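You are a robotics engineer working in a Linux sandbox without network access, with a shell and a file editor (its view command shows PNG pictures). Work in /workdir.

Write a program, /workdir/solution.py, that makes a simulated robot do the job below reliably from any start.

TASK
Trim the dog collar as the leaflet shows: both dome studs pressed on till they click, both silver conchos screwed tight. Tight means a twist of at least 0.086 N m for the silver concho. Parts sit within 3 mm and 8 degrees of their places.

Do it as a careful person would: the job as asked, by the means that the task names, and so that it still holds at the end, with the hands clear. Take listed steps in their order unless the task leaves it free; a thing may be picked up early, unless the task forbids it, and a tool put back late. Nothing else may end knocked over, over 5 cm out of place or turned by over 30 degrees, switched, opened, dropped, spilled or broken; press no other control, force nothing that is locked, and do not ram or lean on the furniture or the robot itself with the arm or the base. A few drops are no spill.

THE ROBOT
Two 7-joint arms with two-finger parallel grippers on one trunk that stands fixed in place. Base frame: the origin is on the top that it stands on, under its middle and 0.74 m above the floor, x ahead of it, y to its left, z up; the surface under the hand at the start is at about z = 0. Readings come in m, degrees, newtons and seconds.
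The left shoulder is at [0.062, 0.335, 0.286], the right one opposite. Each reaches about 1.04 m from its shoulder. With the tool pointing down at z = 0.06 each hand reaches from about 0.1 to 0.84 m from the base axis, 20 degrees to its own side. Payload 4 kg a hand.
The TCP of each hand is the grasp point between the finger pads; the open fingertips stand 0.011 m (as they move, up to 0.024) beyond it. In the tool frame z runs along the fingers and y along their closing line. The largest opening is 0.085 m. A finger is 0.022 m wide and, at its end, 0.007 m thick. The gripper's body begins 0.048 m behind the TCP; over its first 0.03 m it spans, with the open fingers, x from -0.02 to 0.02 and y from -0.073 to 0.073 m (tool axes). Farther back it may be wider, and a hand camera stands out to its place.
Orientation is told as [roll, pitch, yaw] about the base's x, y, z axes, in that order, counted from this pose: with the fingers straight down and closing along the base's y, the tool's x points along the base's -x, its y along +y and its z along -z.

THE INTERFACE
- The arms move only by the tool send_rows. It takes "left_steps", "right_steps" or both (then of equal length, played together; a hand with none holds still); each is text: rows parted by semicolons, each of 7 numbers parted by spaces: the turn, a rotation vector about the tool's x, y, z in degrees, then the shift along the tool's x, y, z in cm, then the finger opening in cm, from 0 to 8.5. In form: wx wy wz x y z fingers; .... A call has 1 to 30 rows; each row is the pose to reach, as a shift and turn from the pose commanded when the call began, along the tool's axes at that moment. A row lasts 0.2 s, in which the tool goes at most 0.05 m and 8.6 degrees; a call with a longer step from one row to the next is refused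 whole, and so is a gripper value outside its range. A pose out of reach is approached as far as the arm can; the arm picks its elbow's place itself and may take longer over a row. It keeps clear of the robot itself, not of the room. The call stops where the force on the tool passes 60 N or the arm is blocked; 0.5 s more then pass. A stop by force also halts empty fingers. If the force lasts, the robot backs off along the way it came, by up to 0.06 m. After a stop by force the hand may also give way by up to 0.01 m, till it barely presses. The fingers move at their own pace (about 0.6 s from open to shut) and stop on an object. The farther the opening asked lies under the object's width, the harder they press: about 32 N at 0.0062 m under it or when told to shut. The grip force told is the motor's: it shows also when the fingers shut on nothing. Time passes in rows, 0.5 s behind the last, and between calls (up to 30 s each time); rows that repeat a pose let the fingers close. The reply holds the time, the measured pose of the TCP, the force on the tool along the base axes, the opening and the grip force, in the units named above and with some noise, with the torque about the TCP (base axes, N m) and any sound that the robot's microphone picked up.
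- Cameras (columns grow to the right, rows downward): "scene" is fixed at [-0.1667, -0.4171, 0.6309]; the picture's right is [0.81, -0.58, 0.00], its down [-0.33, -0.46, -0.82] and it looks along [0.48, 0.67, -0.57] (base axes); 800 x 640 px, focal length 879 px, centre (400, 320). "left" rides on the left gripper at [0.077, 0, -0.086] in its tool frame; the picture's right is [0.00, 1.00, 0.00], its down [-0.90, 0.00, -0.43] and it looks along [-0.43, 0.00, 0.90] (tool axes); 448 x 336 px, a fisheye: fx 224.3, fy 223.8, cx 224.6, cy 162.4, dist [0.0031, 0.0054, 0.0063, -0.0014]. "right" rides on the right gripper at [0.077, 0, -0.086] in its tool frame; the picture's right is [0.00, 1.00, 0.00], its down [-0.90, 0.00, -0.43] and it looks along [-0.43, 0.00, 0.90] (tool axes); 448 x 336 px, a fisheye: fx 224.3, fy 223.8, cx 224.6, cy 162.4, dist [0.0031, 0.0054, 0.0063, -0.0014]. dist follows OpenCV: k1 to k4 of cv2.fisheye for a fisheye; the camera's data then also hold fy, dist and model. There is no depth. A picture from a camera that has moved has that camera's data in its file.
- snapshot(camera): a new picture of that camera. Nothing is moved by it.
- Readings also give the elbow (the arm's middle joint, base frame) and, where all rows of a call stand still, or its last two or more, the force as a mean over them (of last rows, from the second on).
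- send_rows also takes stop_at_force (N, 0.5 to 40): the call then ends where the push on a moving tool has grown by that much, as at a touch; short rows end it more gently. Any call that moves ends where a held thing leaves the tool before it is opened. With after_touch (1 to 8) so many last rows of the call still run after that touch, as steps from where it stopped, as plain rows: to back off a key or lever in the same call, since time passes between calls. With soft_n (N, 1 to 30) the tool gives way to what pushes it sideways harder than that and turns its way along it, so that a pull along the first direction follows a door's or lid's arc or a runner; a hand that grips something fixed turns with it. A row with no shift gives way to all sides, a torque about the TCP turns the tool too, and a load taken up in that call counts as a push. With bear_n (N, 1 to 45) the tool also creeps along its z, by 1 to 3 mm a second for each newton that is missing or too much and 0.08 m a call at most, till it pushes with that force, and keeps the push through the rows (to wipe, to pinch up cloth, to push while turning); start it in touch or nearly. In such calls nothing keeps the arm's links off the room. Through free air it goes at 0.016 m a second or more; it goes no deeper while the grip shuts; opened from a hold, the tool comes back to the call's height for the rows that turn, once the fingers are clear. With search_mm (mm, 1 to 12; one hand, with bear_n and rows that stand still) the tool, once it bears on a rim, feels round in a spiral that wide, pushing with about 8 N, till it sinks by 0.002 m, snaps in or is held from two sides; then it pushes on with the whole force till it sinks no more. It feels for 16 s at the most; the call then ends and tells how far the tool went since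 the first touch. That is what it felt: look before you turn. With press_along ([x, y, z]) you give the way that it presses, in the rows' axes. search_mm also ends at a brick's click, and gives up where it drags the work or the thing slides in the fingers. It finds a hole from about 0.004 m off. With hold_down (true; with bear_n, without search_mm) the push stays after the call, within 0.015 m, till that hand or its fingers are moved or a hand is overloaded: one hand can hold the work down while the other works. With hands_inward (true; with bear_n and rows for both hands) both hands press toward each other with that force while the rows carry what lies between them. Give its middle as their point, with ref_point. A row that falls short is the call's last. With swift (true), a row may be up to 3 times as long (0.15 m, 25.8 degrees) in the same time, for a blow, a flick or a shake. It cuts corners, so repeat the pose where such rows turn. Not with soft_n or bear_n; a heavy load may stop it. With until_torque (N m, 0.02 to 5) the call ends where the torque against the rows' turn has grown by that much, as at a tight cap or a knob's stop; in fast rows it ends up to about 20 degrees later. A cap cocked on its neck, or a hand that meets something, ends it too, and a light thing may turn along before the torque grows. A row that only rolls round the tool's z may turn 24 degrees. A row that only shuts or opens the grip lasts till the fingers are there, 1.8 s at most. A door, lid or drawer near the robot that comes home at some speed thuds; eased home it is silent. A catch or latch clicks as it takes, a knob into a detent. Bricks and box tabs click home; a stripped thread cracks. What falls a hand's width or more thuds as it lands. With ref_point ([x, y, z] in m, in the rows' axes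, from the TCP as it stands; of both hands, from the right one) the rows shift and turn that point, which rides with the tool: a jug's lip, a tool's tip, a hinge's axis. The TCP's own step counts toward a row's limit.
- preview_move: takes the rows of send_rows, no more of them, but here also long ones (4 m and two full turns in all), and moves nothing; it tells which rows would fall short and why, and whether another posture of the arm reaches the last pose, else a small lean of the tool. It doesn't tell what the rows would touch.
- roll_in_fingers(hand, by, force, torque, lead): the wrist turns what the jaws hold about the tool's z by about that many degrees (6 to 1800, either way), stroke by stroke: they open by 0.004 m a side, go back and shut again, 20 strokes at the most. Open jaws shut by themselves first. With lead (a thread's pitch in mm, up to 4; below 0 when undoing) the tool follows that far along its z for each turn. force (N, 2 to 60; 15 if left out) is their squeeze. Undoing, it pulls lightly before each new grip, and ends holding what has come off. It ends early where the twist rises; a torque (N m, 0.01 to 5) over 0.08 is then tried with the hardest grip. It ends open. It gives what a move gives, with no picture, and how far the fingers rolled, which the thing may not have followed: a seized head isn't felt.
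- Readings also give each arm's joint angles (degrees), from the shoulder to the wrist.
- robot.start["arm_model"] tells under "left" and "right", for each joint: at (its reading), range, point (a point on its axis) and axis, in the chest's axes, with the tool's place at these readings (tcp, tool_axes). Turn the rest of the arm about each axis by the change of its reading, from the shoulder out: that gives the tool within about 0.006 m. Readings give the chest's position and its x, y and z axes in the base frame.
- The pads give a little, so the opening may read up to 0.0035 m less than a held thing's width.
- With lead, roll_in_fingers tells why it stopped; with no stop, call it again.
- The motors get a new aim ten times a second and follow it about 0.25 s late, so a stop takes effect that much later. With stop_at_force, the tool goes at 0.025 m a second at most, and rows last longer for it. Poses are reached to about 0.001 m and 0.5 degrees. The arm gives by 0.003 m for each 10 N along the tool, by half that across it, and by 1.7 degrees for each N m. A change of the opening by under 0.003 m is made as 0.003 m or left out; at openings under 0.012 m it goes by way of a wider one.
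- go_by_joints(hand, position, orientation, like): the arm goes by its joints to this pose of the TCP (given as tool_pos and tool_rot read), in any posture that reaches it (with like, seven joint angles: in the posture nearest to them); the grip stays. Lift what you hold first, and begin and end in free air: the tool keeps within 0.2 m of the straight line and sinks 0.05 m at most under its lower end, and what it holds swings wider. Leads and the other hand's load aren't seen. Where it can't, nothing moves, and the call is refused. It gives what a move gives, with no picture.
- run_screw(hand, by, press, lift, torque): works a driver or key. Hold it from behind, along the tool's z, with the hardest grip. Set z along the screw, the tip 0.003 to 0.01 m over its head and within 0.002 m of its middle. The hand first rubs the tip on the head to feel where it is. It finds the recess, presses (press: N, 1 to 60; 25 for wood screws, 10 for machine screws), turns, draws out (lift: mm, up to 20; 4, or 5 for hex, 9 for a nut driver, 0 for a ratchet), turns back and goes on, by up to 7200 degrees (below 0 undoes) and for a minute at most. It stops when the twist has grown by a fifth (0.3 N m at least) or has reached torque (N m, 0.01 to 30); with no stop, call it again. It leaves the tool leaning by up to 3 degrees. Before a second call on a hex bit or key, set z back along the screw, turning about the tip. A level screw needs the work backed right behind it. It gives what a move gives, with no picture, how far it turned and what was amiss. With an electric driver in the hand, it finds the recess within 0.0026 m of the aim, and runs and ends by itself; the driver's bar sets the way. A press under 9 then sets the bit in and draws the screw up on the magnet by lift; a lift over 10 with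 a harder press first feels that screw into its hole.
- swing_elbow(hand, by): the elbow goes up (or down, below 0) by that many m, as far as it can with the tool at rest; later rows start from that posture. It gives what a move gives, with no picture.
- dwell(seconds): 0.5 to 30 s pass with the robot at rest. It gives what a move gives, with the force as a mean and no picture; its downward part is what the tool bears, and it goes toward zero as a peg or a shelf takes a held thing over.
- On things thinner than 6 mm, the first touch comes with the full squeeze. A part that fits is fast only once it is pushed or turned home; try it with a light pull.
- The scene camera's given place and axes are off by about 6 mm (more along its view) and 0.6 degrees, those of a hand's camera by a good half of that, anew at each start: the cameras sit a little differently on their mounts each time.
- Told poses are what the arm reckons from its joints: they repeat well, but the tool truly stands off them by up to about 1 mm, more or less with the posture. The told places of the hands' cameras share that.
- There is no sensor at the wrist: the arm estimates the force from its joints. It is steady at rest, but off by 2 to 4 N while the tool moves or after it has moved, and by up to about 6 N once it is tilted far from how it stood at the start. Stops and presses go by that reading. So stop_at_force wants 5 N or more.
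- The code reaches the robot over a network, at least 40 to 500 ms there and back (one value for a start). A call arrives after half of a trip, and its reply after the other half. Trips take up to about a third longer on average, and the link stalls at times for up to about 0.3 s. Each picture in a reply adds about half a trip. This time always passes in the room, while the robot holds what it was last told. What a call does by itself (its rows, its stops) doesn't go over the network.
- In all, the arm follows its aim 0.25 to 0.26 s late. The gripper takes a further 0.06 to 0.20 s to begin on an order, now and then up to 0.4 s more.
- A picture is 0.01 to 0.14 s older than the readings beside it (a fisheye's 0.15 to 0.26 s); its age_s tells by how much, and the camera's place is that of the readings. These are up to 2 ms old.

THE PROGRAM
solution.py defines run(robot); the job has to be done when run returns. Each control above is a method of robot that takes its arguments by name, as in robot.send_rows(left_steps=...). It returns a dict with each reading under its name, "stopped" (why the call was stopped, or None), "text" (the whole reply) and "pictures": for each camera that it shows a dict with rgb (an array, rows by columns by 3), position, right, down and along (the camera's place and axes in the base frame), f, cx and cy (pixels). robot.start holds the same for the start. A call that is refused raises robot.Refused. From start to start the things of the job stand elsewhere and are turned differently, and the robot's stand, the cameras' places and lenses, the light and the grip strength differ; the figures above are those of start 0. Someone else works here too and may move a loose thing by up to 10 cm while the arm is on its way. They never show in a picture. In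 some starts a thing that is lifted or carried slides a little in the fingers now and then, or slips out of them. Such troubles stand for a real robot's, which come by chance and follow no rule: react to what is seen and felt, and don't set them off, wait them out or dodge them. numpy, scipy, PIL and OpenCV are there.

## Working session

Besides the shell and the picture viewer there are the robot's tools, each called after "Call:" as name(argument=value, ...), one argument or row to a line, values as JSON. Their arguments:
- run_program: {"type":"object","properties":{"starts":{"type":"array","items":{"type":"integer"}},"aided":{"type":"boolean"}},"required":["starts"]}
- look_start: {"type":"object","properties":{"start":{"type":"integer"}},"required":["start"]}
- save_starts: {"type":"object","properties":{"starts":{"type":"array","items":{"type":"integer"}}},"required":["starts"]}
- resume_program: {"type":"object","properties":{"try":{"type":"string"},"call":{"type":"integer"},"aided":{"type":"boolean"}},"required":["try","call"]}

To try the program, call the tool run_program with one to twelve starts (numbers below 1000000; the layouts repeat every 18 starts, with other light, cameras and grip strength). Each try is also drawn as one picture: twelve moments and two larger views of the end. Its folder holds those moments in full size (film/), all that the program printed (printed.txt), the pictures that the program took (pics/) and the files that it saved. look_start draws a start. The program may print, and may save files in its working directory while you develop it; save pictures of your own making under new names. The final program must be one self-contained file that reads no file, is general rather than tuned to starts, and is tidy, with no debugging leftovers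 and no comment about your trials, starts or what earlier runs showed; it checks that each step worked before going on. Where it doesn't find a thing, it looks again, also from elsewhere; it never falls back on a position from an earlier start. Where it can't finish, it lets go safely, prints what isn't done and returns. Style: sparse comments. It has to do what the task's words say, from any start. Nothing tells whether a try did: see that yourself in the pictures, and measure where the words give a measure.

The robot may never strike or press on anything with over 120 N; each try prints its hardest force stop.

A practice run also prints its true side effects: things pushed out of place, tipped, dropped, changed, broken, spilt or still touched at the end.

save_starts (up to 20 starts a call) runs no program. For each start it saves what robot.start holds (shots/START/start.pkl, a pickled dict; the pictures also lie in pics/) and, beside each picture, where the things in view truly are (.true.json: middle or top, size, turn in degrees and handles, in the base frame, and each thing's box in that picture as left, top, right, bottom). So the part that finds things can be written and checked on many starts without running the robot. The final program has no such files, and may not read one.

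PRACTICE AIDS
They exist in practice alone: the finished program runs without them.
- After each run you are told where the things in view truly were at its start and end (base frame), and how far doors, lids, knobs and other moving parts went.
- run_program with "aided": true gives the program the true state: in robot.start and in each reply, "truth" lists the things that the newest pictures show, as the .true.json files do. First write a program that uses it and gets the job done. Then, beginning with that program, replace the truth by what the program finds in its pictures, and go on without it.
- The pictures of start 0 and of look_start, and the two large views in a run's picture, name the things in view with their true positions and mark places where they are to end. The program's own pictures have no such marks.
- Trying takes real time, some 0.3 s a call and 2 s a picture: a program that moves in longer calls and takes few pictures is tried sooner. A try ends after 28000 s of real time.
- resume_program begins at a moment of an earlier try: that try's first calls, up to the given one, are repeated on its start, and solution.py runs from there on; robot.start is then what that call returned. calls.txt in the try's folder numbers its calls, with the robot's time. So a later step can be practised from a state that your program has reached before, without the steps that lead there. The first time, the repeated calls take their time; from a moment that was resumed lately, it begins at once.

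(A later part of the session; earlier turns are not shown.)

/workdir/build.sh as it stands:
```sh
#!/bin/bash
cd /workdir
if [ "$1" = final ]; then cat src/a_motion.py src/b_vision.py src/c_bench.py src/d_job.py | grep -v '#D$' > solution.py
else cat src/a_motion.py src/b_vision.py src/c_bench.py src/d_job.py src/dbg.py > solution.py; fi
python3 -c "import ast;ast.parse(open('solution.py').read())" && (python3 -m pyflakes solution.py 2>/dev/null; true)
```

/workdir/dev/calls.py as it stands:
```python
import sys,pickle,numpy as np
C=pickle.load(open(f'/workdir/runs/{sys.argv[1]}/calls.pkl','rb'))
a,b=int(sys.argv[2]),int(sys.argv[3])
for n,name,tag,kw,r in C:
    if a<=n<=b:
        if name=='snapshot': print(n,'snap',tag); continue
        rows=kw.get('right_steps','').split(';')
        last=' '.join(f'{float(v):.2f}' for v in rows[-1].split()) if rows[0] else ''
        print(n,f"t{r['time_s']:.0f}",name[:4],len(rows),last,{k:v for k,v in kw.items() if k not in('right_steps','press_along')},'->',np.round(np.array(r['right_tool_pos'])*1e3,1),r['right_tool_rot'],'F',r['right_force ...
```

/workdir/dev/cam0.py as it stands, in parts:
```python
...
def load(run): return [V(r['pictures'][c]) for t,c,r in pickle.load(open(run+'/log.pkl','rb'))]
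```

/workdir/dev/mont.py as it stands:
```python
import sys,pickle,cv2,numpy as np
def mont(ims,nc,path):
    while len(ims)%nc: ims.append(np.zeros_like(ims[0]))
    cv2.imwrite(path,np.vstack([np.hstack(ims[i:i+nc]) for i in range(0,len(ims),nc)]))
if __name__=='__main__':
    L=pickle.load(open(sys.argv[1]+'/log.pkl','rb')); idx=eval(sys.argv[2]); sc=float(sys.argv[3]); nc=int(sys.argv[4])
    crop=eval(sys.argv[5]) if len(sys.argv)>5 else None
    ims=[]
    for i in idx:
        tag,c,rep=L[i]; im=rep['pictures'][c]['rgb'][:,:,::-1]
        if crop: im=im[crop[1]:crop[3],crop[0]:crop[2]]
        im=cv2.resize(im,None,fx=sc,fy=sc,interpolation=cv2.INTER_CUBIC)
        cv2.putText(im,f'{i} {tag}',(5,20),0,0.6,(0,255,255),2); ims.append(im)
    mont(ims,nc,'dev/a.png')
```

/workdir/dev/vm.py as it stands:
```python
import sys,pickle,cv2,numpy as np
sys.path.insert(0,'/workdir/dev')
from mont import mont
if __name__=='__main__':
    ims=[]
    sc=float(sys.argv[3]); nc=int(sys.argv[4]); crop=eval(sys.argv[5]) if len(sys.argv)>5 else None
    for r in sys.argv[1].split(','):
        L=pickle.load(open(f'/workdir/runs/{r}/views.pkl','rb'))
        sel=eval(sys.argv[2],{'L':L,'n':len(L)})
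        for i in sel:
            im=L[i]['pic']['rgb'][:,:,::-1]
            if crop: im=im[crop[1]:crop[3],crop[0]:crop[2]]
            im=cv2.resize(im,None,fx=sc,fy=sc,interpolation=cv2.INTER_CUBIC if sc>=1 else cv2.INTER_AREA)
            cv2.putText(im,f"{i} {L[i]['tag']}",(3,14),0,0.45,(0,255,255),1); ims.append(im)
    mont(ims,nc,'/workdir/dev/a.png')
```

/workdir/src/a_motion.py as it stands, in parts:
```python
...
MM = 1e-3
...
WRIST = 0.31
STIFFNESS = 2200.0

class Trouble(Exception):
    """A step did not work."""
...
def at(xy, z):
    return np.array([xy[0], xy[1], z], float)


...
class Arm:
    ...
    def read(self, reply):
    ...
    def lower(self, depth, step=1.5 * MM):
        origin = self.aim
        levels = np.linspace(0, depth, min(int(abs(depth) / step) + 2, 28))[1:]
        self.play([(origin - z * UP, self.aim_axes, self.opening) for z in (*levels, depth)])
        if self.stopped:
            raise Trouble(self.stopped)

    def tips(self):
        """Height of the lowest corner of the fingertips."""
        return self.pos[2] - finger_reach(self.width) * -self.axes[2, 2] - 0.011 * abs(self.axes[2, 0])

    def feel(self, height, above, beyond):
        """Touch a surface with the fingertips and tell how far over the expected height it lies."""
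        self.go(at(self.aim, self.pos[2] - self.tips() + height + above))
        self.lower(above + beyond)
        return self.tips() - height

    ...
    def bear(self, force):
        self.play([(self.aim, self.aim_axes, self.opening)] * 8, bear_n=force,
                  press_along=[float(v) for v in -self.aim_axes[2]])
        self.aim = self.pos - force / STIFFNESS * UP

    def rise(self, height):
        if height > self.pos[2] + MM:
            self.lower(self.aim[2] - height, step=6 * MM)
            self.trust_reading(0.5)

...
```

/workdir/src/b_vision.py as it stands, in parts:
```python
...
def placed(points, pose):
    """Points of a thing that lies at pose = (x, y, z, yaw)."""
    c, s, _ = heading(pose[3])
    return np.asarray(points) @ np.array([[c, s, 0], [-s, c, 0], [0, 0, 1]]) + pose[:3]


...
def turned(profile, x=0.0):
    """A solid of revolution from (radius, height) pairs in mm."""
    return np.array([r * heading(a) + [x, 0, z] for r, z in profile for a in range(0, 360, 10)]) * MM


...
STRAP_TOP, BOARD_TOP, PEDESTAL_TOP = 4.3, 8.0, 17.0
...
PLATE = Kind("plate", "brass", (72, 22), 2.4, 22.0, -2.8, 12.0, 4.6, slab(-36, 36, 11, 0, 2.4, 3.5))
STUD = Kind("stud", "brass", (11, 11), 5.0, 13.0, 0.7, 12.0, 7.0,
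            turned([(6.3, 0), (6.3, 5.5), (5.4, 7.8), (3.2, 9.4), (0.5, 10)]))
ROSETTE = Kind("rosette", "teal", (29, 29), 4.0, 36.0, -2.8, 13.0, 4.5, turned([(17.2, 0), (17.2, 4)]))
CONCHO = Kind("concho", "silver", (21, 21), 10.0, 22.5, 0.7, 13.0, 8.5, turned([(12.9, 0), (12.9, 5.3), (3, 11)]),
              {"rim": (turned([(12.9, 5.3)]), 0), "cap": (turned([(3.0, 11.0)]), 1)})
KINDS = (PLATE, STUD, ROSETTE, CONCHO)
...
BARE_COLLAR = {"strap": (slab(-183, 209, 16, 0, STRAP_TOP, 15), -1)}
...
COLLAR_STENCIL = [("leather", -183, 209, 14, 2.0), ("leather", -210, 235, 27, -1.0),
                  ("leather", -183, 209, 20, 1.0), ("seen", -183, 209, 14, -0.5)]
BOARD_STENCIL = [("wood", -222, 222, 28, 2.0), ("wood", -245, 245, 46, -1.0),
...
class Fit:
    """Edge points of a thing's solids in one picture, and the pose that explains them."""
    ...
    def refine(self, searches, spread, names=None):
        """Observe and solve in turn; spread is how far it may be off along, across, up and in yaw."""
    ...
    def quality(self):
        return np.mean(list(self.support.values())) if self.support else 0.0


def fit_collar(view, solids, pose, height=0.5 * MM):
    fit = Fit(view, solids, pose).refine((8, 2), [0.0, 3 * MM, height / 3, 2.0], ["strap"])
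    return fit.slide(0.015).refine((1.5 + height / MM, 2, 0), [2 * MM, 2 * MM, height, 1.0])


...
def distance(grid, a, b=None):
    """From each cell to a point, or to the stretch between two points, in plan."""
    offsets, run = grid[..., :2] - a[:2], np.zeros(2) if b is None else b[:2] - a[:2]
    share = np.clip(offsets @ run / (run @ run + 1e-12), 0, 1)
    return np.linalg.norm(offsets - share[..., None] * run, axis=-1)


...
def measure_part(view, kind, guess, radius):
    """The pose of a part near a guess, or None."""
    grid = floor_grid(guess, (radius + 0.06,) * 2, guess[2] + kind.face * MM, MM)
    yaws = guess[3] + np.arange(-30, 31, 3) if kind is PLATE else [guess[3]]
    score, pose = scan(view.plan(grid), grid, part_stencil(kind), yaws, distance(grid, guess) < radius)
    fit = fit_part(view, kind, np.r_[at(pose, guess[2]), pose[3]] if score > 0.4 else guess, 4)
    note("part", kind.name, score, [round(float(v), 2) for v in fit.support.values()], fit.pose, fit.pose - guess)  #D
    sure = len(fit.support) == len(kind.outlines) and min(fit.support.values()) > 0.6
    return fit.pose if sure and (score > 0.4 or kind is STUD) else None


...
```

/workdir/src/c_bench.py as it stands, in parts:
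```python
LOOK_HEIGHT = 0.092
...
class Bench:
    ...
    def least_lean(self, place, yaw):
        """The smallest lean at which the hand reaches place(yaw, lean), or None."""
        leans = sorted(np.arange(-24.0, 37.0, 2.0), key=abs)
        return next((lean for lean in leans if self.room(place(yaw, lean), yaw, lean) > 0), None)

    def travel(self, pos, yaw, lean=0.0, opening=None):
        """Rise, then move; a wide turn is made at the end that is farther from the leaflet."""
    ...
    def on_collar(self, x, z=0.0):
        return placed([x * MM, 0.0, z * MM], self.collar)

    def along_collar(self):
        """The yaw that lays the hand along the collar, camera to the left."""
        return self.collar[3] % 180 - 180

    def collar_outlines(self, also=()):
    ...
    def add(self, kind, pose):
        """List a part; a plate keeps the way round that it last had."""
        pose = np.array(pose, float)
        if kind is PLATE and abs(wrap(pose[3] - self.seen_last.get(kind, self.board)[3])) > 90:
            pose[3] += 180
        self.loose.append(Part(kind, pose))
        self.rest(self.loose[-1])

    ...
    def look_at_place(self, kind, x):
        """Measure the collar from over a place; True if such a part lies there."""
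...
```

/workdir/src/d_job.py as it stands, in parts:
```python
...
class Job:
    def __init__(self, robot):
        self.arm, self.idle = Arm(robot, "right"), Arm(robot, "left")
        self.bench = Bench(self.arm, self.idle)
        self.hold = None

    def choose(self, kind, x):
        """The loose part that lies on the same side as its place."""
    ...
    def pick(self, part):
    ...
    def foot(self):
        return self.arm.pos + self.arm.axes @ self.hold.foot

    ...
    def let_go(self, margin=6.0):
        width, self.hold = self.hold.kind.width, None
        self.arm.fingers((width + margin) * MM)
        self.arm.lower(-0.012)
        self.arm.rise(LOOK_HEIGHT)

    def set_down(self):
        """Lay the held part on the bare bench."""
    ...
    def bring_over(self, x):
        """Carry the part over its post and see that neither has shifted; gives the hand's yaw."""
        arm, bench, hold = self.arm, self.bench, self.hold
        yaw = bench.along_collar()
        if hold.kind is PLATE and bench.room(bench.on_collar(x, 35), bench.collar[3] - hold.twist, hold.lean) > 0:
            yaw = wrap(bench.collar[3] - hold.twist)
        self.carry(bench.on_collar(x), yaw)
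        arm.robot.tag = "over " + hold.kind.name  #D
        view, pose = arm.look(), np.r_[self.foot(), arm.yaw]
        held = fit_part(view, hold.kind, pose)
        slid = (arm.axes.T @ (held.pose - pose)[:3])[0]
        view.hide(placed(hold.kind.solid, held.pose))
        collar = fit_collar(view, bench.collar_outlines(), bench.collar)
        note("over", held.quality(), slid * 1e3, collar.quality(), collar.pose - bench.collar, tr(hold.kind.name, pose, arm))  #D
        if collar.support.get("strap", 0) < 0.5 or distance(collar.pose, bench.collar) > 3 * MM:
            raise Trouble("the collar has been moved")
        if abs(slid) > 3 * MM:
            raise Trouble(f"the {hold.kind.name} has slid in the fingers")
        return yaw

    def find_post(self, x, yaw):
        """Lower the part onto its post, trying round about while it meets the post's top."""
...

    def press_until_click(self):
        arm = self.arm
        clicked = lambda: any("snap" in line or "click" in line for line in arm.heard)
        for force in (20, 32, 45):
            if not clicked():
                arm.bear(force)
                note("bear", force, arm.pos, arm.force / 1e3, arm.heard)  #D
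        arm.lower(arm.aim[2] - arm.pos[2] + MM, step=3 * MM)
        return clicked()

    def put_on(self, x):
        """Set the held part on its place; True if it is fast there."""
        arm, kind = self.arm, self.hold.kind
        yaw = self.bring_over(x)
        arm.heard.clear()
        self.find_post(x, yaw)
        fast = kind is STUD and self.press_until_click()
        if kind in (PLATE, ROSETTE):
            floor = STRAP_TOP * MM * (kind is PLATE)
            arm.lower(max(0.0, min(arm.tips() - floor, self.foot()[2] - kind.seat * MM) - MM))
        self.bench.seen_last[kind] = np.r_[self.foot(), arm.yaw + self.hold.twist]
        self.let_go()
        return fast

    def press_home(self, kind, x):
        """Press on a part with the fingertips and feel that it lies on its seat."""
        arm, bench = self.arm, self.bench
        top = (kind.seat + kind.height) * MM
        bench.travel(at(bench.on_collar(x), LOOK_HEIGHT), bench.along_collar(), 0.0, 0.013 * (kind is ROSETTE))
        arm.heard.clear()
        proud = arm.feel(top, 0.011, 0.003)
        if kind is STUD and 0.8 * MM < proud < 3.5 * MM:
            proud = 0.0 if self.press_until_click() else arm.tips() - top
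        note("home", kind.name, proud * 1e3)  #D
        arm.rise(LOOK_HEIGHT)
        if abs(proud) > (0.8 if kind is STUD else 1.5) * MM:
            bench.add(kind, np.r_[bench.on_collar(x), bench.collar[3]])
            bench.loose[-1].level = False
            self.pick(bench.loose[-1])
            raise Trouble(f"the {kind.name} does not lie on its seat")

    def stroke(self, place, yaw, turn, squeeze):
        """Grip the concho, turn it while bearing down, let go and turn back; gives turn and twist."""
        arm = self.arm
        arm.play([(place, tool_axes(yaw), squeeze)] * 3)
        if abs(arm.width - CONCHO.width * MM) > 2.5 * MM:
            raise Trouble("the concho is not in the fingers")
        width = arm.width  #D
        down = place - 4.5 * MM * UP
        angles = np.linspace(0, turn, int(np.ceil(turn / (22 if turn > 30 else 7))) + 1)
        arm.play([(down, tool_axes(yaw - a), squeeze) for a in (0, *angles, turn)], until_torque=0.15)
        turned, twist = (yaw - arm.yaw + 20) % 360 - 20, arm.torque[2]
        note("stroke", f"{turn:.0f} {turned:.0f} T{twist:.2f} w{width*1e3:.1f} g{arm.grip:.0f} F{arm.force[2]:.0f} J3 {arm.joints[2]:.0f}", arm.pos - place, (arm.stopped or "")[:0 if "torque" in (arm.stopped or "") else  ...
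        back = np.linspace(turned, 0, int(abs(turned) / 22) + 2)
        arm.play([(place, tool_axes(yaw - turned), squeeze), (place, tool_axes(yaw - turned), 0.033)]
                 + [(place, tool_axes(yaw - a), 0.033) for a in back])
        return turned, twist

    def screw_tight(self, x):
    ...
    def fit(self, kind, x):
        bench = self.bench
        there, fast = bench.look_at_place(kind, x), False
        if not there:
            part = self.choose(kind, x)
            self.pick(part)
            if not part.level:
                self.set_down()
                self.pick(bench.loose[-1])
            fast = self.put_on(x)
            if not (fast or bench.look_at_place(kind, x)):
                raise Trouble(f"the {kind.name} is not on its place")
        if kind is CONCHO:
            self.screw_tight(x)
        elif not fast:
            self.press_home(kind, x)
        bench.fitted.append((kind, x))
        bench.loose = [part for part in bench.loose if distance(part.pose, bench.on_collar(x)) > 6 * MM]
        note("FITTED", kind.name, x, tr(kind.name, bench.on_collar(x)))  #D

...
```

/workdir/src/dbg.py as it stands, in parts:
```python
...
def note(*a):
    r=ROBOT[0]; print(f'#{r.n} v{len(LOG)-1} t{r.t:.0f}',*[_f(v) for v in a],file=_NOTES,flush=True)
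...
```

```bash
cd /workdir && ls runs/022_start0; python3 dev/calls.py 022_start0 76 87; python3 dev/calls.py 022_start0 104 120; python3 - <<'E'
import pickle
C=pickle.load(open('/workdir/runs/022_start0/calls.pkl','rb'))
for n in (82,83,84,85,86,87,112,113,114,115,116,117,118,119,122,232):
    r=C[n-1][4]
    print(n,[(t['centre'],t['foot_top_z'],t['tilt']) for t in r.get('truth',[]) if t['name'].endswith('stud') and t['centre'][0]<.3])
print(C[114][4]['text'])
print(C[121][4]['truth'])
E
```

```text
calls.pkl
calls.txt
film
film.png
notes.txt
pics
printed.txt
solution.py
views.pkl
76 t130 send 5 0.00 0.00 0.00 0.00 0.00 -0.50 0.00 {} -> [384.7 145.2  46.9] [0.3, 0.0, -90.8] F [0.2, 1.1, -0.3] Tz -0.11 w 0.0128 
77 t132 send 3 0.00 0.00 0.00 0.00 0.00 -0.98 0.00 {} -> [384.7 144.8  56.5] [0.3, 0.0, -90.8] F [0.8, 0.6, -0.2] Tz -0.19 w 0.0128 
78 t134 send 8 0.15 0.01 -9.64 5.63 -19.99 -0.08 0.00 {} -> [184.9 203.9  57.4] [0.1, -0.2, -81.3] F [0.5, 0.3, -0.1] Tz -0.11 w 0.0128 
79 snap over stud
80 t135 send 2 0.05 0.10 -0.04 0.01 0.04 1.37 0.00 {} -> [186.  204.7  43.1] [0.1, -0.2, -81.3] F [0.6, 0.3, 0.4] Tz -0.1 w 0.0128 
81 t137 send 6 0.05 0.10 -0.04 -0.02 -0.02 0.38 0.00 {} -> [185.9 204.1  40. ] [0.1, -0.2, -81.3] F [0.0, -0.6, 0.5] Tz 0.08 w 0.0128 
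82 t139 send 8 0.00 0.00 0.00 0.00 0.00 0.63 0.00 {} -> [185.8 204.5  33.4] [-0.1, 0.0, -80.9] F [-0.1, 0.4, 0.8] Tz 0.12 w 0.0128 
83 t142 send 8 0.00 0.00 0.00 0.00 0.00 0.00 0.00 {'bear_n': 20} -> [186.1 204.8  31.5] [0.0, 0.2, -80.9] F [-0.2, -5.7, 19.6] Tz 0.14 w 0.0128 
84 t143 send 4 0.00 0.00 0.00 0.00 0.00 -0.81 0.00 {} -> [186.1 204.9  31.5] [0.0, 0.2, -80.9] F [1.1, -0.3, 5.3] Tz 0.14 w 0.0128 
85 t144 send 2 0.00 0.00 0.00 0.00 0.00 0.00 1.90 {} -> [186.  204.9  31.4] [0.0, 0.1, -80.9] F [0.6, 0.4, 0.1] Tz 0.11 w 0.0189 
86 t147 send 10 0.00 0.00 0.00 0.00 0.00 -1.20 1.90 {} -> [185.7 204.   40.2] [0.0, 0.1, -80.9] F [0.4, 1.0, 0.1] Tz -0.13 w 0.0189 
87 t150 send 10 0.00 0.00 0.00 0.00 0.00 -4.92 1.90 {} -> [185.4 203.9  89.5] [0.0, 0.1, -80.9] F [0.8, 1.2, -0.2] Tz -0.12 w 0.0189 
104 t172 send 5 0.00 0.00 0.00 0.00 0.00 -0.50 0.00 {} -> [381.8  -8.2  47.3] [0.2, -0.1, -91.0] F [0.3, 0.7, -0.9] Tz -0.02 w 0.0128 
105 t173 send 2 0.00 0.00 0.00 0.00 0.00 -0.39 0.00 {} -> [381.8  -8.3  51.5] [0.2, -0.1, -91.0] F [0.4, 1.6, -0.2] Tz -0.02 w 0.0128 
106 t176 send 10 0.10 0.06 -9.96 15.72 -19.12 -0.03 0.00 {} -> [193.1 152.7  51.1] [0.0, -0.1, -80.8] F [-0.4, -0.5, -1.4] Tz 0.08 w 0.0128 
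107 snap over stud
108 t177 send 2 0.00 0.05 0.10 -0.04 0.02 0.65 0.00 {} -> [193.5 151.4  44.6] [0.0, -0.1, -80.8] F [0.0, 0.2, -1.0] Tz 0.21 w 0.0128 
109 t179 send 6 0.00 0.05 0.10 0.03 0.01 0.40 0.00 {} -> [193.8 151.6  40.3] [0.0, -0.1, -81.3] F [0.3, 0.6, -0.8] Tz 0.11 w 0.0128 
110 t180 send 6 0.00 0.00 0.00 0.01 -0.00 0.00 0.00 {} -> [193.9 151.7  40.4] [0.0, -0.1, -81.3] F [0.9, 0.5, -0.1] Tz 0.16 w 0.0128 
111 t182 send 6 0.00 0.00 0.00 0.01 -0.01 0.00 0.00 {} -> [193.7 152.1  40. ] [0.0, -0.1, -81.3] F [0.5, 0.2, -0.3] Tz 0.21 w 0.0128 
112 t184 send 7 0.00 0.00 0.00 0.00 0.00 0.52 0.00 {} -> [194.  152.4  35.4] [0.0, -0.1, -81.3] F [0.6, -0.4, -0.3] Tz 0.28 w 0.0128 
113 t186 send 8 0.00 0.00 0.00 0.00 0.00 0.00 0.00 {'bear_n': 20} -> [194.5 153.7  31.4] [0.1, 0.2, -81.3] F [-0.3, -3.7, 19.6] Tz 0.27 w 0.0128 
114 t189 send 8 0.00 0.00 0.00 0.00 0.00 0.00 0.00 {'bear_n': 32} -> [194.7 154.2  31.2] [0.1, 0.2, -81.3] F [-1.3, -7.5, 31.3] Tz 0.28 w 0.0128 
115 t191 send 8 0.00 0.00 0.00 0.00 0.00 0.00 0.00 {'bear_n': 45} -> [194.7 154.7  30.7] [0.1, 0.3, -81.3] F [-2.3, -12.0, 44.6] Tz 0.27 w 0.0128 
116 t193 send 8 0.00 0.00 0.00 0.00 0.00 -1.95 0.00 {} -> [194.6 155.   31.4] [0.2, 0.3, -81.3] F [1.3, 0.9, 7.6] Tz 0.27 w 0.0128 
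117 t195 send 2 0.00 0.00 0.00 0.00 0.00 0.00 1.90 {} -> [194.3 154.8  31.5] [0.2, 0.3, -81.3] F [0.5, -0.1, -0.6] Tz 0.22 w 0.0192 
118 t197 send 10 0.00 0.00 0.00 0.00 0.00 -1.20 1.90 {} -> [193.7 152.   38.3] [-0.1, 0.1, -81.3] F [1.2, 0.5, -0.7] Tz -0.05 w 0.0192 
119 t200 send 10 0.00 0.00 0.00 0.00 0.00 -5.00 1.90 {} -> [193.7 151.9  88. ] [-0.1, 0.1, -81.3] F [0.8, 0.3, 0.3] Tz -0.06 w 0.0192 
120 t201 send 2 0.00 0.00 0.00 0.00 -0.00 -0.37 1.90 {} -> [193.8 152.2  91.9] [-0.1, 0.1, -81.3] F [0.1, 0.6, -0.2] Tz 0.0 w 0.0192 
82 [([0.186, 0.205, 0.014], [0.008, 0.019], 0)]
83 [([0.187, 0.206, 0.012], [0.007, 0.018], 0)]
84 [([0.187, 0.206, 0.013], [0.007, 0.018], 0)]
85 [([0.186, 0.206, 0.013], [0.007, 0.018], 0)]
86 [([0.186, 0.206, 0.013], [0.007, 0.018], 0)]
87 [([0.186, 0.206, 0.013], [0.007, 0.018], 0)]
112 [([0.186, 0.206, 0.013], [0.007, 0.018], 0), ([0.194, 0.152, 0.015], [0.01, 0.02], 0)]
113 [([0.186, 0.206, 0.012], [0.007, 0.018], 0), ([0.195, 0.153, 0.013], [0.008, 0.019], 0)]
114 [([0.187, 0.206, 0.012], [0.007, 0.018], 0), ([0.195, 0.153, 0.013], [0.008, 0.018], 0)]
115 [([0.187, 0.207, 0.012], [0.007, 0.018], 0), ([0.195, 0.154, 0.013], [0.008, 0.018], 0)]
116 [([0.187, 0.207, 0.013], [0.007, 0.018], 0), ([0.195, 0.154, 0.014], [0.008, 0.019], 0)]
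117 [([0.187, 0.207, 0.013], [0.007, 0.018], 0), ([0.195, 0.154, 0.014], [0.009, 0.019], 0)]
118 [([0.187, 0.207, 0.013], [0.007, 0.018], 0), ([0.195, 0.154, 0.014], [0.009, 0.019], 0)]
119 [([0.187, 0.207, 0.013], [0.007, 0.018], 0), ([0.195, 0.154, 0.014], [0.009, 0.019], 0)]
122 [([0.187, 0.207, 0.013], [0.007, 0.018], 0), ([0.195, 0.154, 0.014], [0.009, 0.019], 0)]
232 [([0.187, 0.207, 0.013], [0.007, 0.018], 0), ([0.195, 0.154, 0.014], [0.009, 0.019], 0)]
time_s: 191.0
left_tool_pos: [0.5196, 0.3355, 0.7206]
left_tool_rot: [-0.3, 60.1, 179.5]
left_force: [-2.4, -1.8, -1.3]
left_mean force: [-2.29, -1.86, -1.34]
left_torque: [0.27, -0.29, 0.13]
left_gripper_width: 0.0851
left_grip_force: 0.0
left_joint angles: [-19.5, -9.6, -11.5, 65.6, -9.0, 64.0, 6.6]
left_elbow: [-0.0091, 0.312, 0.7009]
right_tool_pos: [0.1947, 0.1547, 0.0307]
right_tool_rot: [0.1, 0.3, -81.3]
right_force: [-2.3, -12.0, 44.6]
right_mean force: [-2.25, -12.02, 43.6]
right_torque: [-0.34, 0.47, 0.27]
right_gripper_width: 0.0128
right_grip_force: 32.0
right_joint angles: [75.9, 45.4, 2.6, 94.7, -3.0, 39.7, 26.9]
right_elbow: [0.138, -0.0412, 0.5812]
right joints allow a turn about the tool's z of: [180.0, -200.0]
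chest position: [-0.0002, -0.0001, 0.2858]
chest axes: [[1.0, 0.0, 0.0003], [0.0, 1.0, 0.0002], [-0.0003, -0.0002, 1.0]]
heard: snap
[{'name': 'dog collar', 'centre': [0.192, 0.177, 0.006], 'size': [0.425, 0.046, 0.014], 'yaw': 99.0, 'tilt': 0, 'foot_top_z': [-0.001, 0.013]}, {'name': 'brass plate', 'centre': [0.191, 0.18, 0.006], 'size': [0.072, 0.022, 0.002], 'yaw': 98.0, 'tilt': 0, 'foot_top_z': [0.005, 0.007]}, {'name': 'leather rosette', 'centre': [0.388, 0.264, 0.019], 'size': [0.036, 0.036, 0.004], 'yaw': -91.0, 'tilt': 0, 'foot_top_z': [0.017, 0.021]}, {'name': 'leather rosette', 'centre': [0.382, -0.064, 0.019], 'size': [0.036, 0.036, 0.004], 'yaw': -91.0, 'tilt': 0, 'foot_top_z': [0.017, 0.021]}, {'name': 'silver concho', 'centre': [0.387, 0.199, 0.022], 'size': [0.023, 0.023, 0.011], 'yaw': 89.0, 'tilt': 0, 'foot_top_z': [0.017, 0.028]}, {'name': 'dome stud', 'centre': [0.187, 0.207, 0.013], 'size': [0.013, 0.013, 0.01], 'yaw': 99.0, 'tilt': 0, 'foot_top_z': [0.007, 0.018]}, {'name': 'silver concho', 'centre': [0.381, -0.126, 0.022], 'size': [0.023, 0.023, 0.011], 'yaw': 89.0, 'tilt': 0, 'foot_top_z': [0.017, 0.028]}, {'name': 'dome stud', 'centre': [0.195, 0.154, 0.014], 'size': [0.013, 0.013, 0.01], 'yaw': 98.0, 'tilt': 0, 'foot_top_z': [0.009, 0.019]}, {'name': 'peg board', 'centre': [0.384, 0.071, 0.01], 'size': [0.445, 0.06, 0.02], 'yaw': -91.0, 'tilt': 0, 'foot_top_z': [0.0, 0.02]}, {'name': 'collar leaflet', 'centre': [0.571, 0.16, 0.133], 'size': [0.42, 0.193, 0.265], 'yaw': -90.0, 'tilt': 0, 'foot_top_z': [0.0, 0.265]}, {'name': 'leather ring', 'centre': [0.26, -0.24, 0.006], 'size': [0.031, 0.031, 0.011], 'yaw': -90.0, 'tilt': 0, 'foot_top_z': [0.0, 0.011]}, {'name': 'leather ring', 'centre': [0.33, -0.24, 0.006], 'size': [0.036, 0.036, 0.011], 'yaw':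 -90.0, 'tilt': 0, 'foot_top_z': [0.0, 0.011]}]
```

```bash
cd /workdir && python3 - <<'E'
import re
p='src/d_job.py'; s=open(p).read()
s=s.replace('''        collar = fit_collar(view, bench.collar_outlines(), bench.collar)
        note("over"''','''        collar = Fit(view, BARE_COLLAR, bench.collar).refine((8, 2), [0.0, 3 * MM, 0.2 * MM, 2.0], ["strap"])
        note("over"''')
s=s.replace('''        if collar.support.get("strap", 0) < 0.5 or distance(collar.pose, bench.collar) > 3 * MM:''',
'''        if collar.quality() < 0.5 or distance(placed([x * MM, 0, 0], collar.pose), bench.on_collar(x)) > 3 * MM:''')
a=s.index('    def press_until_click'); b=s.index('    def stroke')
s=s[:a]+'''    def put_on(self, x):
        arm, kind = self.arm, self.hold.kind
        yaw = self.bring_over(x)
        self.offered.add((kind, x))
        self.find_post(x, yaw)
        if kind in (PLATE, ROSETTE):
            floor = STRAP_TOP * MM * (kind is PLATE)
            arm.lower(max(0.0, min(arm.tips() - floor, self.foot()[2] - kind.seat * MM) - MM))
        self.bench.seen_last[kind] = np.r_[self.foot(), arm.yaw + self.hold.twist]
        self.let_go()

    def press_until_click(self):
        arm = self.arm
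        arm.heard.clear()
        for force in (20, 32, 45):
            arm.bear(force)
            note("bear", force, arm.pos, arm.force / 1e3, arm.heard)  #D
            if any("snap" in line or "click" in line for line in arm.heard):
                return True
        return False

    def press_home(self, kind, x):
        """Press on a part with the fingertips and feel that it lies on its seat."""
        arm, bench = self.arm, self.bench
        top, yaw = (kind.seat + kind.height) * MM, bench.along_collar()
        place = at(bench.on_collar(x), LOOK_HEIGHT)
        lean = bench.least_lean(lambda yaw, lean: at(place, 0.04), yaw)
        bench.travel(place, yaw, 0.0, 0.013 * (kind is ROSETTE))
        proud, clicked = arm.feel(top, 0.011, 0.003), False
        note("home", kind.name, proud * 1e3)  #D
        if kind is STUD and -2 * MM < proud < 3.5 * MM:
            clicked = self.press_until_click()
            arm.rise(arm.pos[2] + 0.01)
            proud = arm.feel(top, 0.008, 0.003)
            note("home", kind.name, proud * 1e3)  #D
        arm.rise(LOOK_HEIGHT)
        if proud < -2 * MM:
            self.offered.discard((kind, x))
            raise Trouble(f"the {kind.name} is not on its place")
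        if proud > (0.9 if kind is STUD and not clicked else 1.5) * MM:
            bench.add(kind, np.r_[bench.on_collar(x), bench.collar[3]])
            bench.loose[-1].level = False
            self.pick(bench.loose[-1])
            raise Trouble(f"the {kind.name} does not lie on its seat")

'''+s[b:]
s=s.replace('''        lean = bench.least_lean(lambda yaw, lean: at(place, 0.04), yaw)
''','')
a=s.index('        there, fast = bench'); b=s.index('        bench.fitted.append')
s=s[:a]+'''        if not (bench.look_at_place(kind, x) and (kind, x) in self.offered):
            part = self.choose(kind, x)
            self.pick(part)
            if not part.level:
                self.set_down()
                self.pick(bench.loose[-1])
            self.put_on(x)
            if not bench.look_at_place(kind, x) and kind is not STUD:
                raise Trouble(f"the {kind.name} is not on its place")
        if kind is CONCHO:
            self.screw_tight(x)
        else:
            self.press_home(kind, x)
'''+s[b:]
s=s.replace("        self.hold = None\n\n    def choose","        self.hold, self.offered = None, set()\n\n    def choose")
open(p,'w').write(s)
p='src/a_motion.py'; s=open(p).read()
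s=s.replace("STIFFNESS = 2200.0","STIFFNESS = 1800.0")
open(p,'w').write(s)
p='src/b_vision.py'; s=open(p).read()
s=s.replace('''13.0, 0.7, 12.0, 7.0,''','''13.0, 0.7, 12.0, 7.4,''')
open(p,'w').write(s)
E
./build.sh
```

```text
(no output)
```

Call:
run_program(
  starts=[0],
  aided=true,
)

```text
start 0: the program ran to its end; ended at 515 s after 316 calls; force stops 0; side effects: none; picture: runs/023_start0/film.png
truly, at the start (base frame, m): dog collar middle [0.193, 0.177, 0.006], turned 99.0 degrees; brass plate middle [0.385, 0.069, 0.018], turned -91.0 degrees; leather rosette middle [0.388, 0.264, 0.019], turned -91.0 degrees; leather rosette middle [0.383, -0.064, 0.019], turned -91.0 degrees; silver concho middle [0.387, 0.199, 0.022], turned 89.0 degrees; dome stud middle [0.386, 0.146, 0.022], turned 89.0 degrees; silver concho middle [0.382, -0.126, 0.022], turned 89.0 degrees; dome stud middle [0.383, -0.008, 0.022], turned 89.0 degrees; peg board middle [0.385, 0.071, 0.01], turned -91.0 degrees; collar leaflet middle [0.571, 0.16, 0.133], turned -90.0 degrees; leather ring middle [0.33, -0.24, 0.006], turned -90.0 degrees; leather ring middle [0.26, -0.24, 0.006], turned -90.0 degrees; maul head middle [0.42, -0.295, 0.031], turned -90.0 degrees; leather ring middle [0.33, -0.31, 0.006], turned -90.0 degrees; leather ring middle [0.26, -0.31, 0.006], turned -90.0 degrees
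truly, at the end (base frame, m): dog collar middle [0.19, 0.183, 0.006], turned 99.0 degrees; brass plate middle [0.189, 0.185, 0.006], turned 99.0 degrees; leather rosette middle [0.178, 0.261, 0.007], turned -82.0 degrees; leather rosette middle [0.202, 0.111, 0.007], turned -81.0 degrees; silver concho middle [0.178, 0.261, 0.018], turned 110.0 degrees; dome stud middle [0.186, 0.213, 0.013], turned 98.0 degrees; silver concho middle [0.227, 0.292, 0.005], turned 98.0 degrees; dome stud middle [0.194, 0.159, 0.013], turned 99.0 degrees; peg board middle [0.384, 0.071, 0.01], turned -91.0 degrees; collar leaflet middle [0.571, 0.16, 0.133], turned -90.0 degrees
Looking again: the concho is not on its place
Looking again: the concho is not where it was seen
Looking again: the concho does not go onto its post
Not done: concho, concho
```

```bash
cd /workdir && tail -n +18 runs/023_start0/notes.txt | grep -v " place -\?0" | cut -c1-200
```

```text
#47 v13 t87 over 0.82 -1.69 0.93 [-0.11 -0.02 -0.18 -0.1] TRUE[-0.34 -0.33 0.2] y99 tilt0
#51 v13 t94 probe plate [-0.14 -0.22] depth 3.10 [0.4 0.5 0.2] []
#57 v14 t103 part plate 0.99 [1.0] [189.9 178.5 4.6 99.0] [-0.79 -1.01 0 0.11]
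#57 v14 t103 aim 0.0000 0.98 {'strap': 0.9, ('plate', 0.0): 1.0} [-0.78 -1.05 0 0]
#60 v14 t109 home plate -0.14
#61 v14 t112 FITTED plate 0.0000 TRUE[1.05 0.55 5] y99 tilt0
#63 v15 t113 part stud 0.12 [0.76] [188.9 209.1 7.4 98.9] [3.13 3.98 0 0]
#63 v15 t113 aim 27.00 0.98 {'strap': 0.89, ('plate', 0.0): 1.0} [-0.09 0.03 0 -0.03]
#65 v16 t116 part stud 0.90 [0.91] [384.2 145.5 17.0 -90.9] [0.25 0.78 0 0]
#65 v16 t116 part stud 0.91 [0.91] [384.2 145.5 17.0 -90.9] [0.01 -0.02 0 0]
#68 v17 t118 hover -90.88 0.0000 True 0.94 [0.51 -0.2 0 0]
#74 v17 t127 grip [-0.16 -0 25.8] 0.0128 31.50 [0.16 0.11 0.21]
#78 v18 t132 over 0.84 -0.70 0.95 [0.17 0.03 -0.1 -0.11] TRUE[0.44 0.81 -0.5] y98 tilt1
#83 v18 t141 probe stud [0.21 -0.14] depth 3.30 [1 0.1 0.6] []
#88 v19 t148 part stud 0.12 [0.95] [184.8 205.0 7.4 98.9] [-0.93 -0.2 0 0]
#88 v19 t148 aim 27.00 0.98 {'strap': 0.91, ('plate', 0.0): 1.0} [-0.76 -0.25 0 0.27]
#91 v19 t154 home stud 1.04
#92 v19 t156 bear 20 [185.3 206.2 41.6] [0.1 -5.3 19.3] ['heard: snap']
#95 v19 t161 home stud -0.0830
#96 v19 t164 FITTED stud 27.00 TRUE[1.19 1.12 7] y99 tilt0
#98 v20 t166 part stud 0.12 [0.95] [198.0 149.6 7.4 99.1] [4.57 -2.01 0 0]
#98 v20 t166 aim -27.00 0.97 {'strap': 0.89, ('post', -76.0): 1.0, ('plate', 0.0): 1.0} [0.24 0.69 0 0]
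#100 v21 t169 part stud 0.90 [0.83] [382.0 -8.59 17.0 -90.9] [0.37 0.67 0 0]
#100 v21 t169 part stud 0.91 [0.83] [382.0 -8.59 17.0 -90.9] [-0 -0 0 0]
#103 v22 t171 hover -90.88 0.0000 True 1.00 [0.47 -0.16 0 0]
#109 v22 t180 grip [0.11 -0 25.7] 0.0128 31.90 [-0.07 -0.11 0.21]
#113 v23 t185 over 0.96 -0.67 0.89 [0.14 0.02 0.78 -0.17] TRUE[0.26 0.57 -0.4] y99 tilt0
#117 v23 t192 probe stud [-0.06 0.05] depth 3.30 [0.6 0.6 -0.8] ['heard: snap']
#122 v24 t200 part stud 0.12 [1.0] [193.2 152.1 7.4 99.1] [-0.47 -0.2 0 0]
#122 v24 t200 aim -27.00 0.97 {'strap': 0.88, ('post', -76.0): 1.0, ('plate', 0.0): 1.0} [-0.14 -0.44 0 0]
#125 v24 t205 home stud 1.02
#126 v24 t208 bear 20 [194.0 153.1 41.5] [0.9 -4.2 18.6] ['heard: snap']
#129 v24 t213 home stud 0.24
#130 v24 t215 FITTED stud -27.00 TRUE[1.51 1.18 7] y100 tilt0
#132 v25 t216 part rosette 0.0000 [0.53] [175.4 253.7 4.5 99.1] [-1.68 0.15 0 0]
#132 v25 t216 aim 76.00 0.99 {'strap': 0.95, ('post', 76.0): 1.0} [-0.34 0.98 0 -0.06]
#134 v26 t219 part rosette 0.91 [1.0] [386.5 263.3 17.0 -90.9] [0.69 0.6 0 0]
#134 v26 t219 part rosette 0.91 [1.0] [386.5 263.3 17.0 -90.9] [-0.03 -0 0 0]
#137 v27 t221 hover -90.88 0.0000 True 0.99 [-0.16 -0.52 0 0]
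#143 v27 t230 grip [0.03 -0 20.8] 0.0365 31.90 [0.34 -0 0.31]
#147 v28 t235 over 0.80 -1.10 1.00 [0.32 0.05 -0.09 -0] TRUE[0.15 0.29 -0.2] y-81 tilt0
#153 v28 t246 probe rosette [0.1 0.15] depth 3.80 [0.5 -0.1 0.1] ['heard: snap']
#159 v29 t255 part rosette 0.92 [0.95] [176.4 254.3 4.5 99.1] [-0.42 -0.19 0 0]
#159 v29 t255 aim 76.00 0.94 {'strap': 0.91, ('rosette', 76.0): 0.95} [-0.02 -0.08 0 0.13]
#162 v29 t261 home rosette -0.11
#163 v29 t264 FITTED rosette 76.00 TRUE[1.33 1.6 5] y-81 tilt0
#165 v30 t266 part rosette 0.0000 [0.48] [201.8 106.6 4.5 99.2] [0.8 2.25 0 0]
#165 v30 t266 aim -76.00 0.95 {'strap': 0.86, ('post', -76.0): 1.0} [0.15 0.63 0 -0.06]
#167 v31 t269 part rosette 0.91 [1.0] [381.1 -64.3 17.0 -90.9] [0.35 -0.08 0 0]
#167 v31 t269 part rosette 0.91 [1.0] [381.1 -64.3 17.0 -90.9] [-0.02 0.02 0 0]
#170 v32 t272 hover -90.88 0.0000 True 0.97 [0.14 -0.78 0 0]
#177 v32 t282 grip [0.59 -0 20.6] 0.0365 32.00 [0.04 -0.59 0.11]
#181 v33 t288 over 0.83 -1.51 0.83 [-0.03 -0 0.04 -0.03] TRUE[0.16 0.23 -0.4] y-81 tilt1
#184 v33 t293 probe rosette [0.12 -0.15] depth 3.60 [0.2 0.1 -0.1] ['heard: snap']
#190 v34 t302 part rosette 0.92 [0.95] [200.7 105.2 4.5 99.2] [-0.38 0.21 0 0]
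#190 v34 t302 aim -76.00 0.94 {'strap': 0.83, ('rosette', -76.0): 0.95} [-0.13 0.2 0 -0.04]
#193 v34 t308 home rosette -0.0887
#194 v34 t311 FITTED rosette -76.00 TRUE[1.1 -0.17 5] y-81 tilt0
#196 v35 t312 part concho -0.0000 [0.13, 0.5] [176.8 255.3 8.5 99.1] [0 0 0 0]
#196 v35 t312 aim 76.00 0.96 {'strap': 0.9, ('rosette', 76.0): 0.97} [-0.1 0.03 0 0.02]
#199 v36 t320 part concho 0.95 [1.0, 1.0] [385.2 197.5 17.0 -90.9] [4.41 4.73 0 0]
#199 v36 t320 part concho 0.95 [1.0, 1.0] [385.2 197.5 17.0 -90.9] [-0 0 0 0]
#203 v37 t327 hover -90.88 0.0000 True 0.97 [0.18 1.07 0 0]
#209 v37 t336 grip [-0.2 0 24.8] 0.0227 32.30 [-0.31 0.25 -0.49]
#213 v38 t341 over 0.95 0.47 0.98 [-0.02 -0 -0.06 -0.05] TRUE[1.71 0.24 -0.1] y99 tilt1
#216 v38 t346 probe concho [0.2 0.17] depth 0.70 [-0.2 -0.6 4.1] ['heard: snap']
#221 v39 t354 part concho 0.23 [1.0, 0.0] [175.6 258.9 8.5 99.1] [-1.05 3.59 0 0]
#221 v39 t354 aim 76.00 0.94 {'strap': 0.88, ('rosette', 76.0): 0.81} [-1.42 3.55 0 0.04]
#221 v39 t354 TROUBLE the concho is not on its place
#227 v41 t363 survey 0.22 [184.0 210.0 0 -81.0] 0.72 [382.0 70.0 0 -91.0]
#229 v42 t366 survey 0.22 [184.0 210.0 0 -81.0] 0.73 [382.0 70.0 0 -91.0]
#231 v43 t368 survey 0.27 [184.0 206.0 0 -81.0] 0.73 [382.0 70.0 0 -91.0]
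#247 v51 t395 ends [0.76, 0.95]
#247 v51 t395 mount [0.92 -2.54 3.31] [-0.5 -0.2 -0.08] 0.27 [187.0 183.6 0 99.1] [383.6 70.3 0 -90.9] [1.32 1.02 3.82 0.4]
#247 v51 t395 seek concho 1.05 [174.0 258.0 12.0 -90.0]
#249 v52 t401 part concho 0.12 [1.0, 0.0] [175.6 258.7 8.5 99.1] [0.69 0.08 0 0]
#249 v52 t401 aim 76.00 0.94 {'strap': 0.9, ('rosette', 76.0): 0.79} [0.39 -0.02 0 0.07]
#251 v53 t403 part concho 0.60 [0.47, 0.75] [173.4 252.0 8.5 -90.0] [-0.56 -6.03 0 0]
#251 v53 t403 TROUBLE the concho is not where it was seen
#257 v55 t412 survey 0.21 [184.0 210.0 0 -81.0] 0.72 [382.0 70.0 0 -91.0]
#259 v56 t415 survey 0.21 [184.0 208.0 0 -81.0] 0.72 [382.0 70.0 0 -91.0]
#261 v57 t418 survey 0.26 [184.0 204.0 0 -81.0] 0.72 [382.0 70.0 0 -91.0]
#277 v65 t444 ends [0.8, 0.96]
#277 v65 t444 mount [0.92 -2.54 3.31] [-0.5 -0.2 -0.08] 0.27 [187.1 183.5 0 99.1] [383.6 70.2 0 -90.9] [1.65 1.23 3.46 0.51]
#277 v65 t444 seek concho 0.55 [384.0 -144.0 12.0 -90.0]
#279 v66 t450 part concho 0.25 [1.0, 0.0] [175.7 258.3 8.5 99.1] [0.67 -0.26 0 0]
#279 v66 t450 aim 76.00 0.94 {'strap': 0.89, ('rosette', 76.0): 0.79} [0.3 -0.42 0 -0.06]
#281 v67 t454 part concho 0.95 [1.0, 1.0] [380.3 -125.9 17.0 -90.9] [4.72 -0.66 0 0]
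#281 v67 t454 part concho 0.96 [1.0, 1.0] [380.3 -125.9 17.0 -90.9] [0 -0 0 0]
#284 v68 t457 hover -90.86 0.0000 True 0.89 [0.1 -0.49 0 0]
#290 v68 t466 grip [0.02 0 26.3] 0.0227 31.30 [-0.04 -0.06 -0.29]
#294 v69 t472 over 0.97 -0.70 0.93 [0.37 0.06 -0.04 0.01] TRUE[-0.32 0.11 -0.4] y99 tilt0
#306 v69 t495 probe concho [1.2 0.43] depth -4.10 [-0.5 -3.8 26.1] ['heard: snap']
#307 v69 t497 TROUBLE the concho does not go onto its post
#312 v70 t504 set down [226.4 292.2 0] [226.4 292.5 -0.5] 0.0013
```

```bash
cd /workdir && python3 dev/vm.py 023_start0 "[35,36,38,39,52,67]" 3 3 "(144,82,304,242)"
```

```text
(no output)
```

View /workdir/dev/a.png

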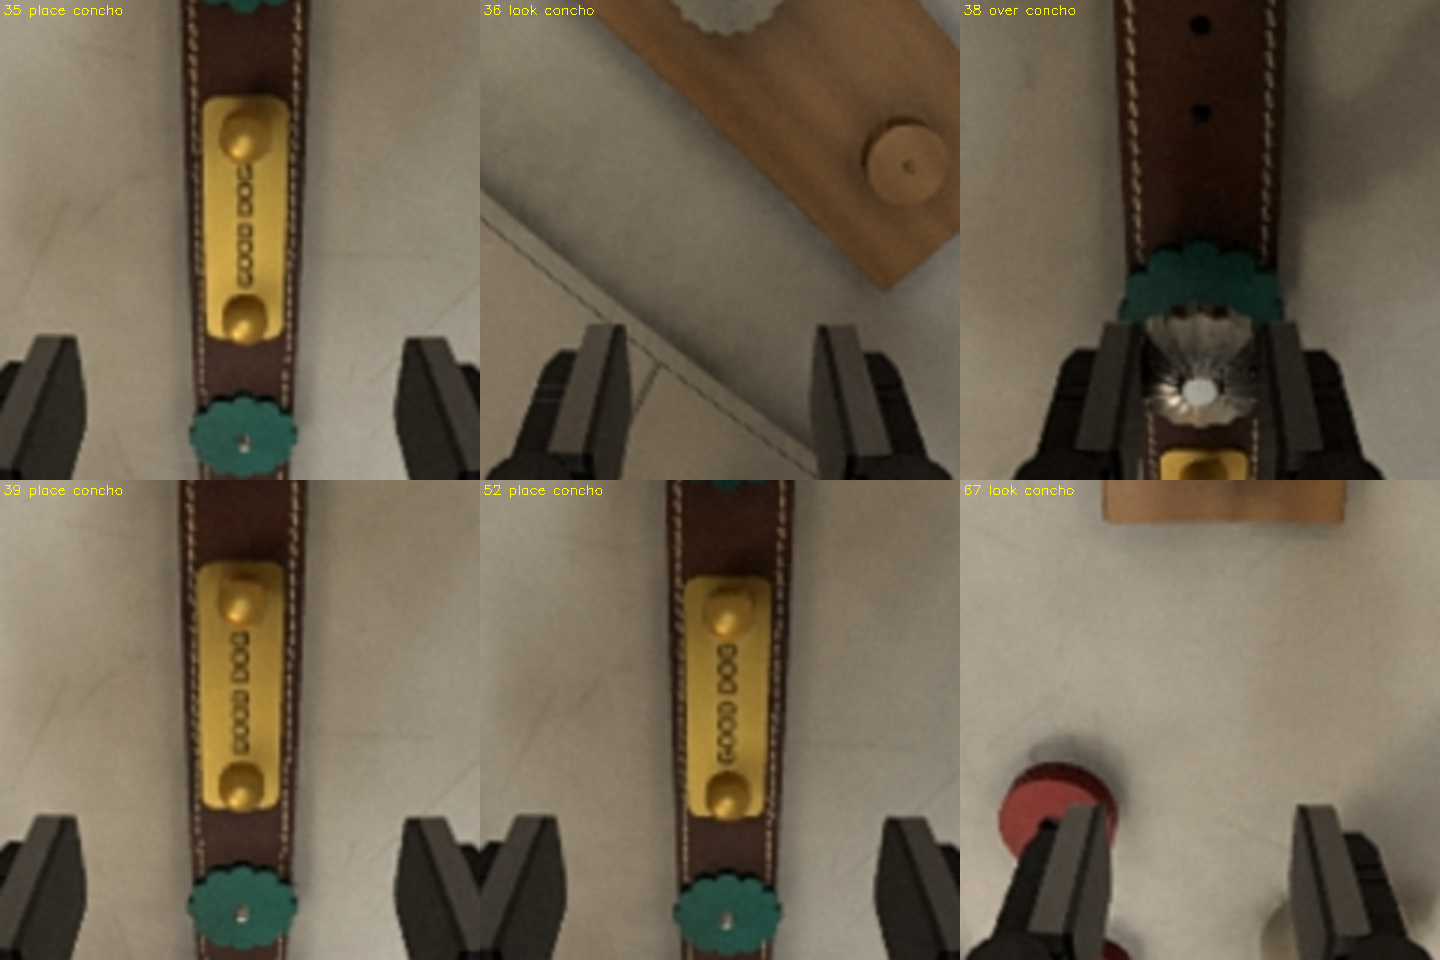

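```bash
cd /workdir && python3 dev/vm.py 023_start0 "[35,36,39,52,66,67]" 4 3 "(174,12,274,112)"
```

```text
(no output)
```

View /workdir/dev/a.png

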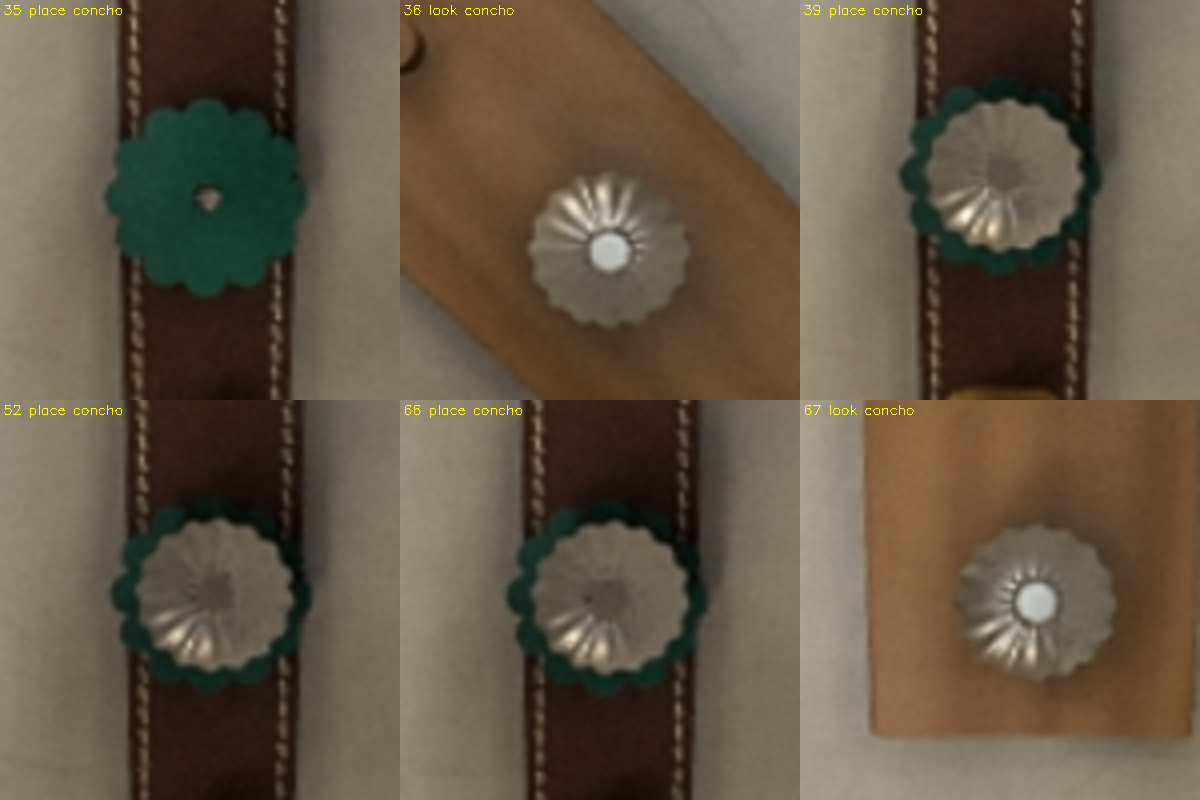

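```bash
cd /workdir && python3 - <<'E'
p='src/b_vision.py'; s=open(p).read()
s=s.replace('''    sure = len(fit.support) == len(kind.outlines) and min(fit.support.values()) > 0.6
    return fit.pose if sure and (score > 0.4 or kind is STUD) else None''','''    return fit.pose if fit.support.get("body", 0) > 0.6 and (score > 0.4 or kind in (STUD, CONCHO)) else None''')
s=s.replace('{"rim": (turned([(12.9, 5.3)]), 0), "cap"','{"body": (turned([(12.9, 5.3)]), 0), "cap"')
s=s.replace('''("leather", -183, 209, 20, 1.0), ("seen", -183, 209, 14, -0.5)]''','''("leather", -183, 209, 20, 1.0), ("seen", -183, 209, 14, -0.5),
                  ("brass", -40, 66, 11, 2.0), ("teal", -94, 120, 14, 2.0)]''')
open(p,'w').write(s)
E
./build.sh; cat runs/023_start0/calls.txt | sed -n '193,198p'
```

```text
193 307.9 s send_rows
194 311.0 s send_rows
195 312.4 s send_rows
196 312.5 s snapshot
197 316.9 s send_rows
198 319.5 s send_rows
```

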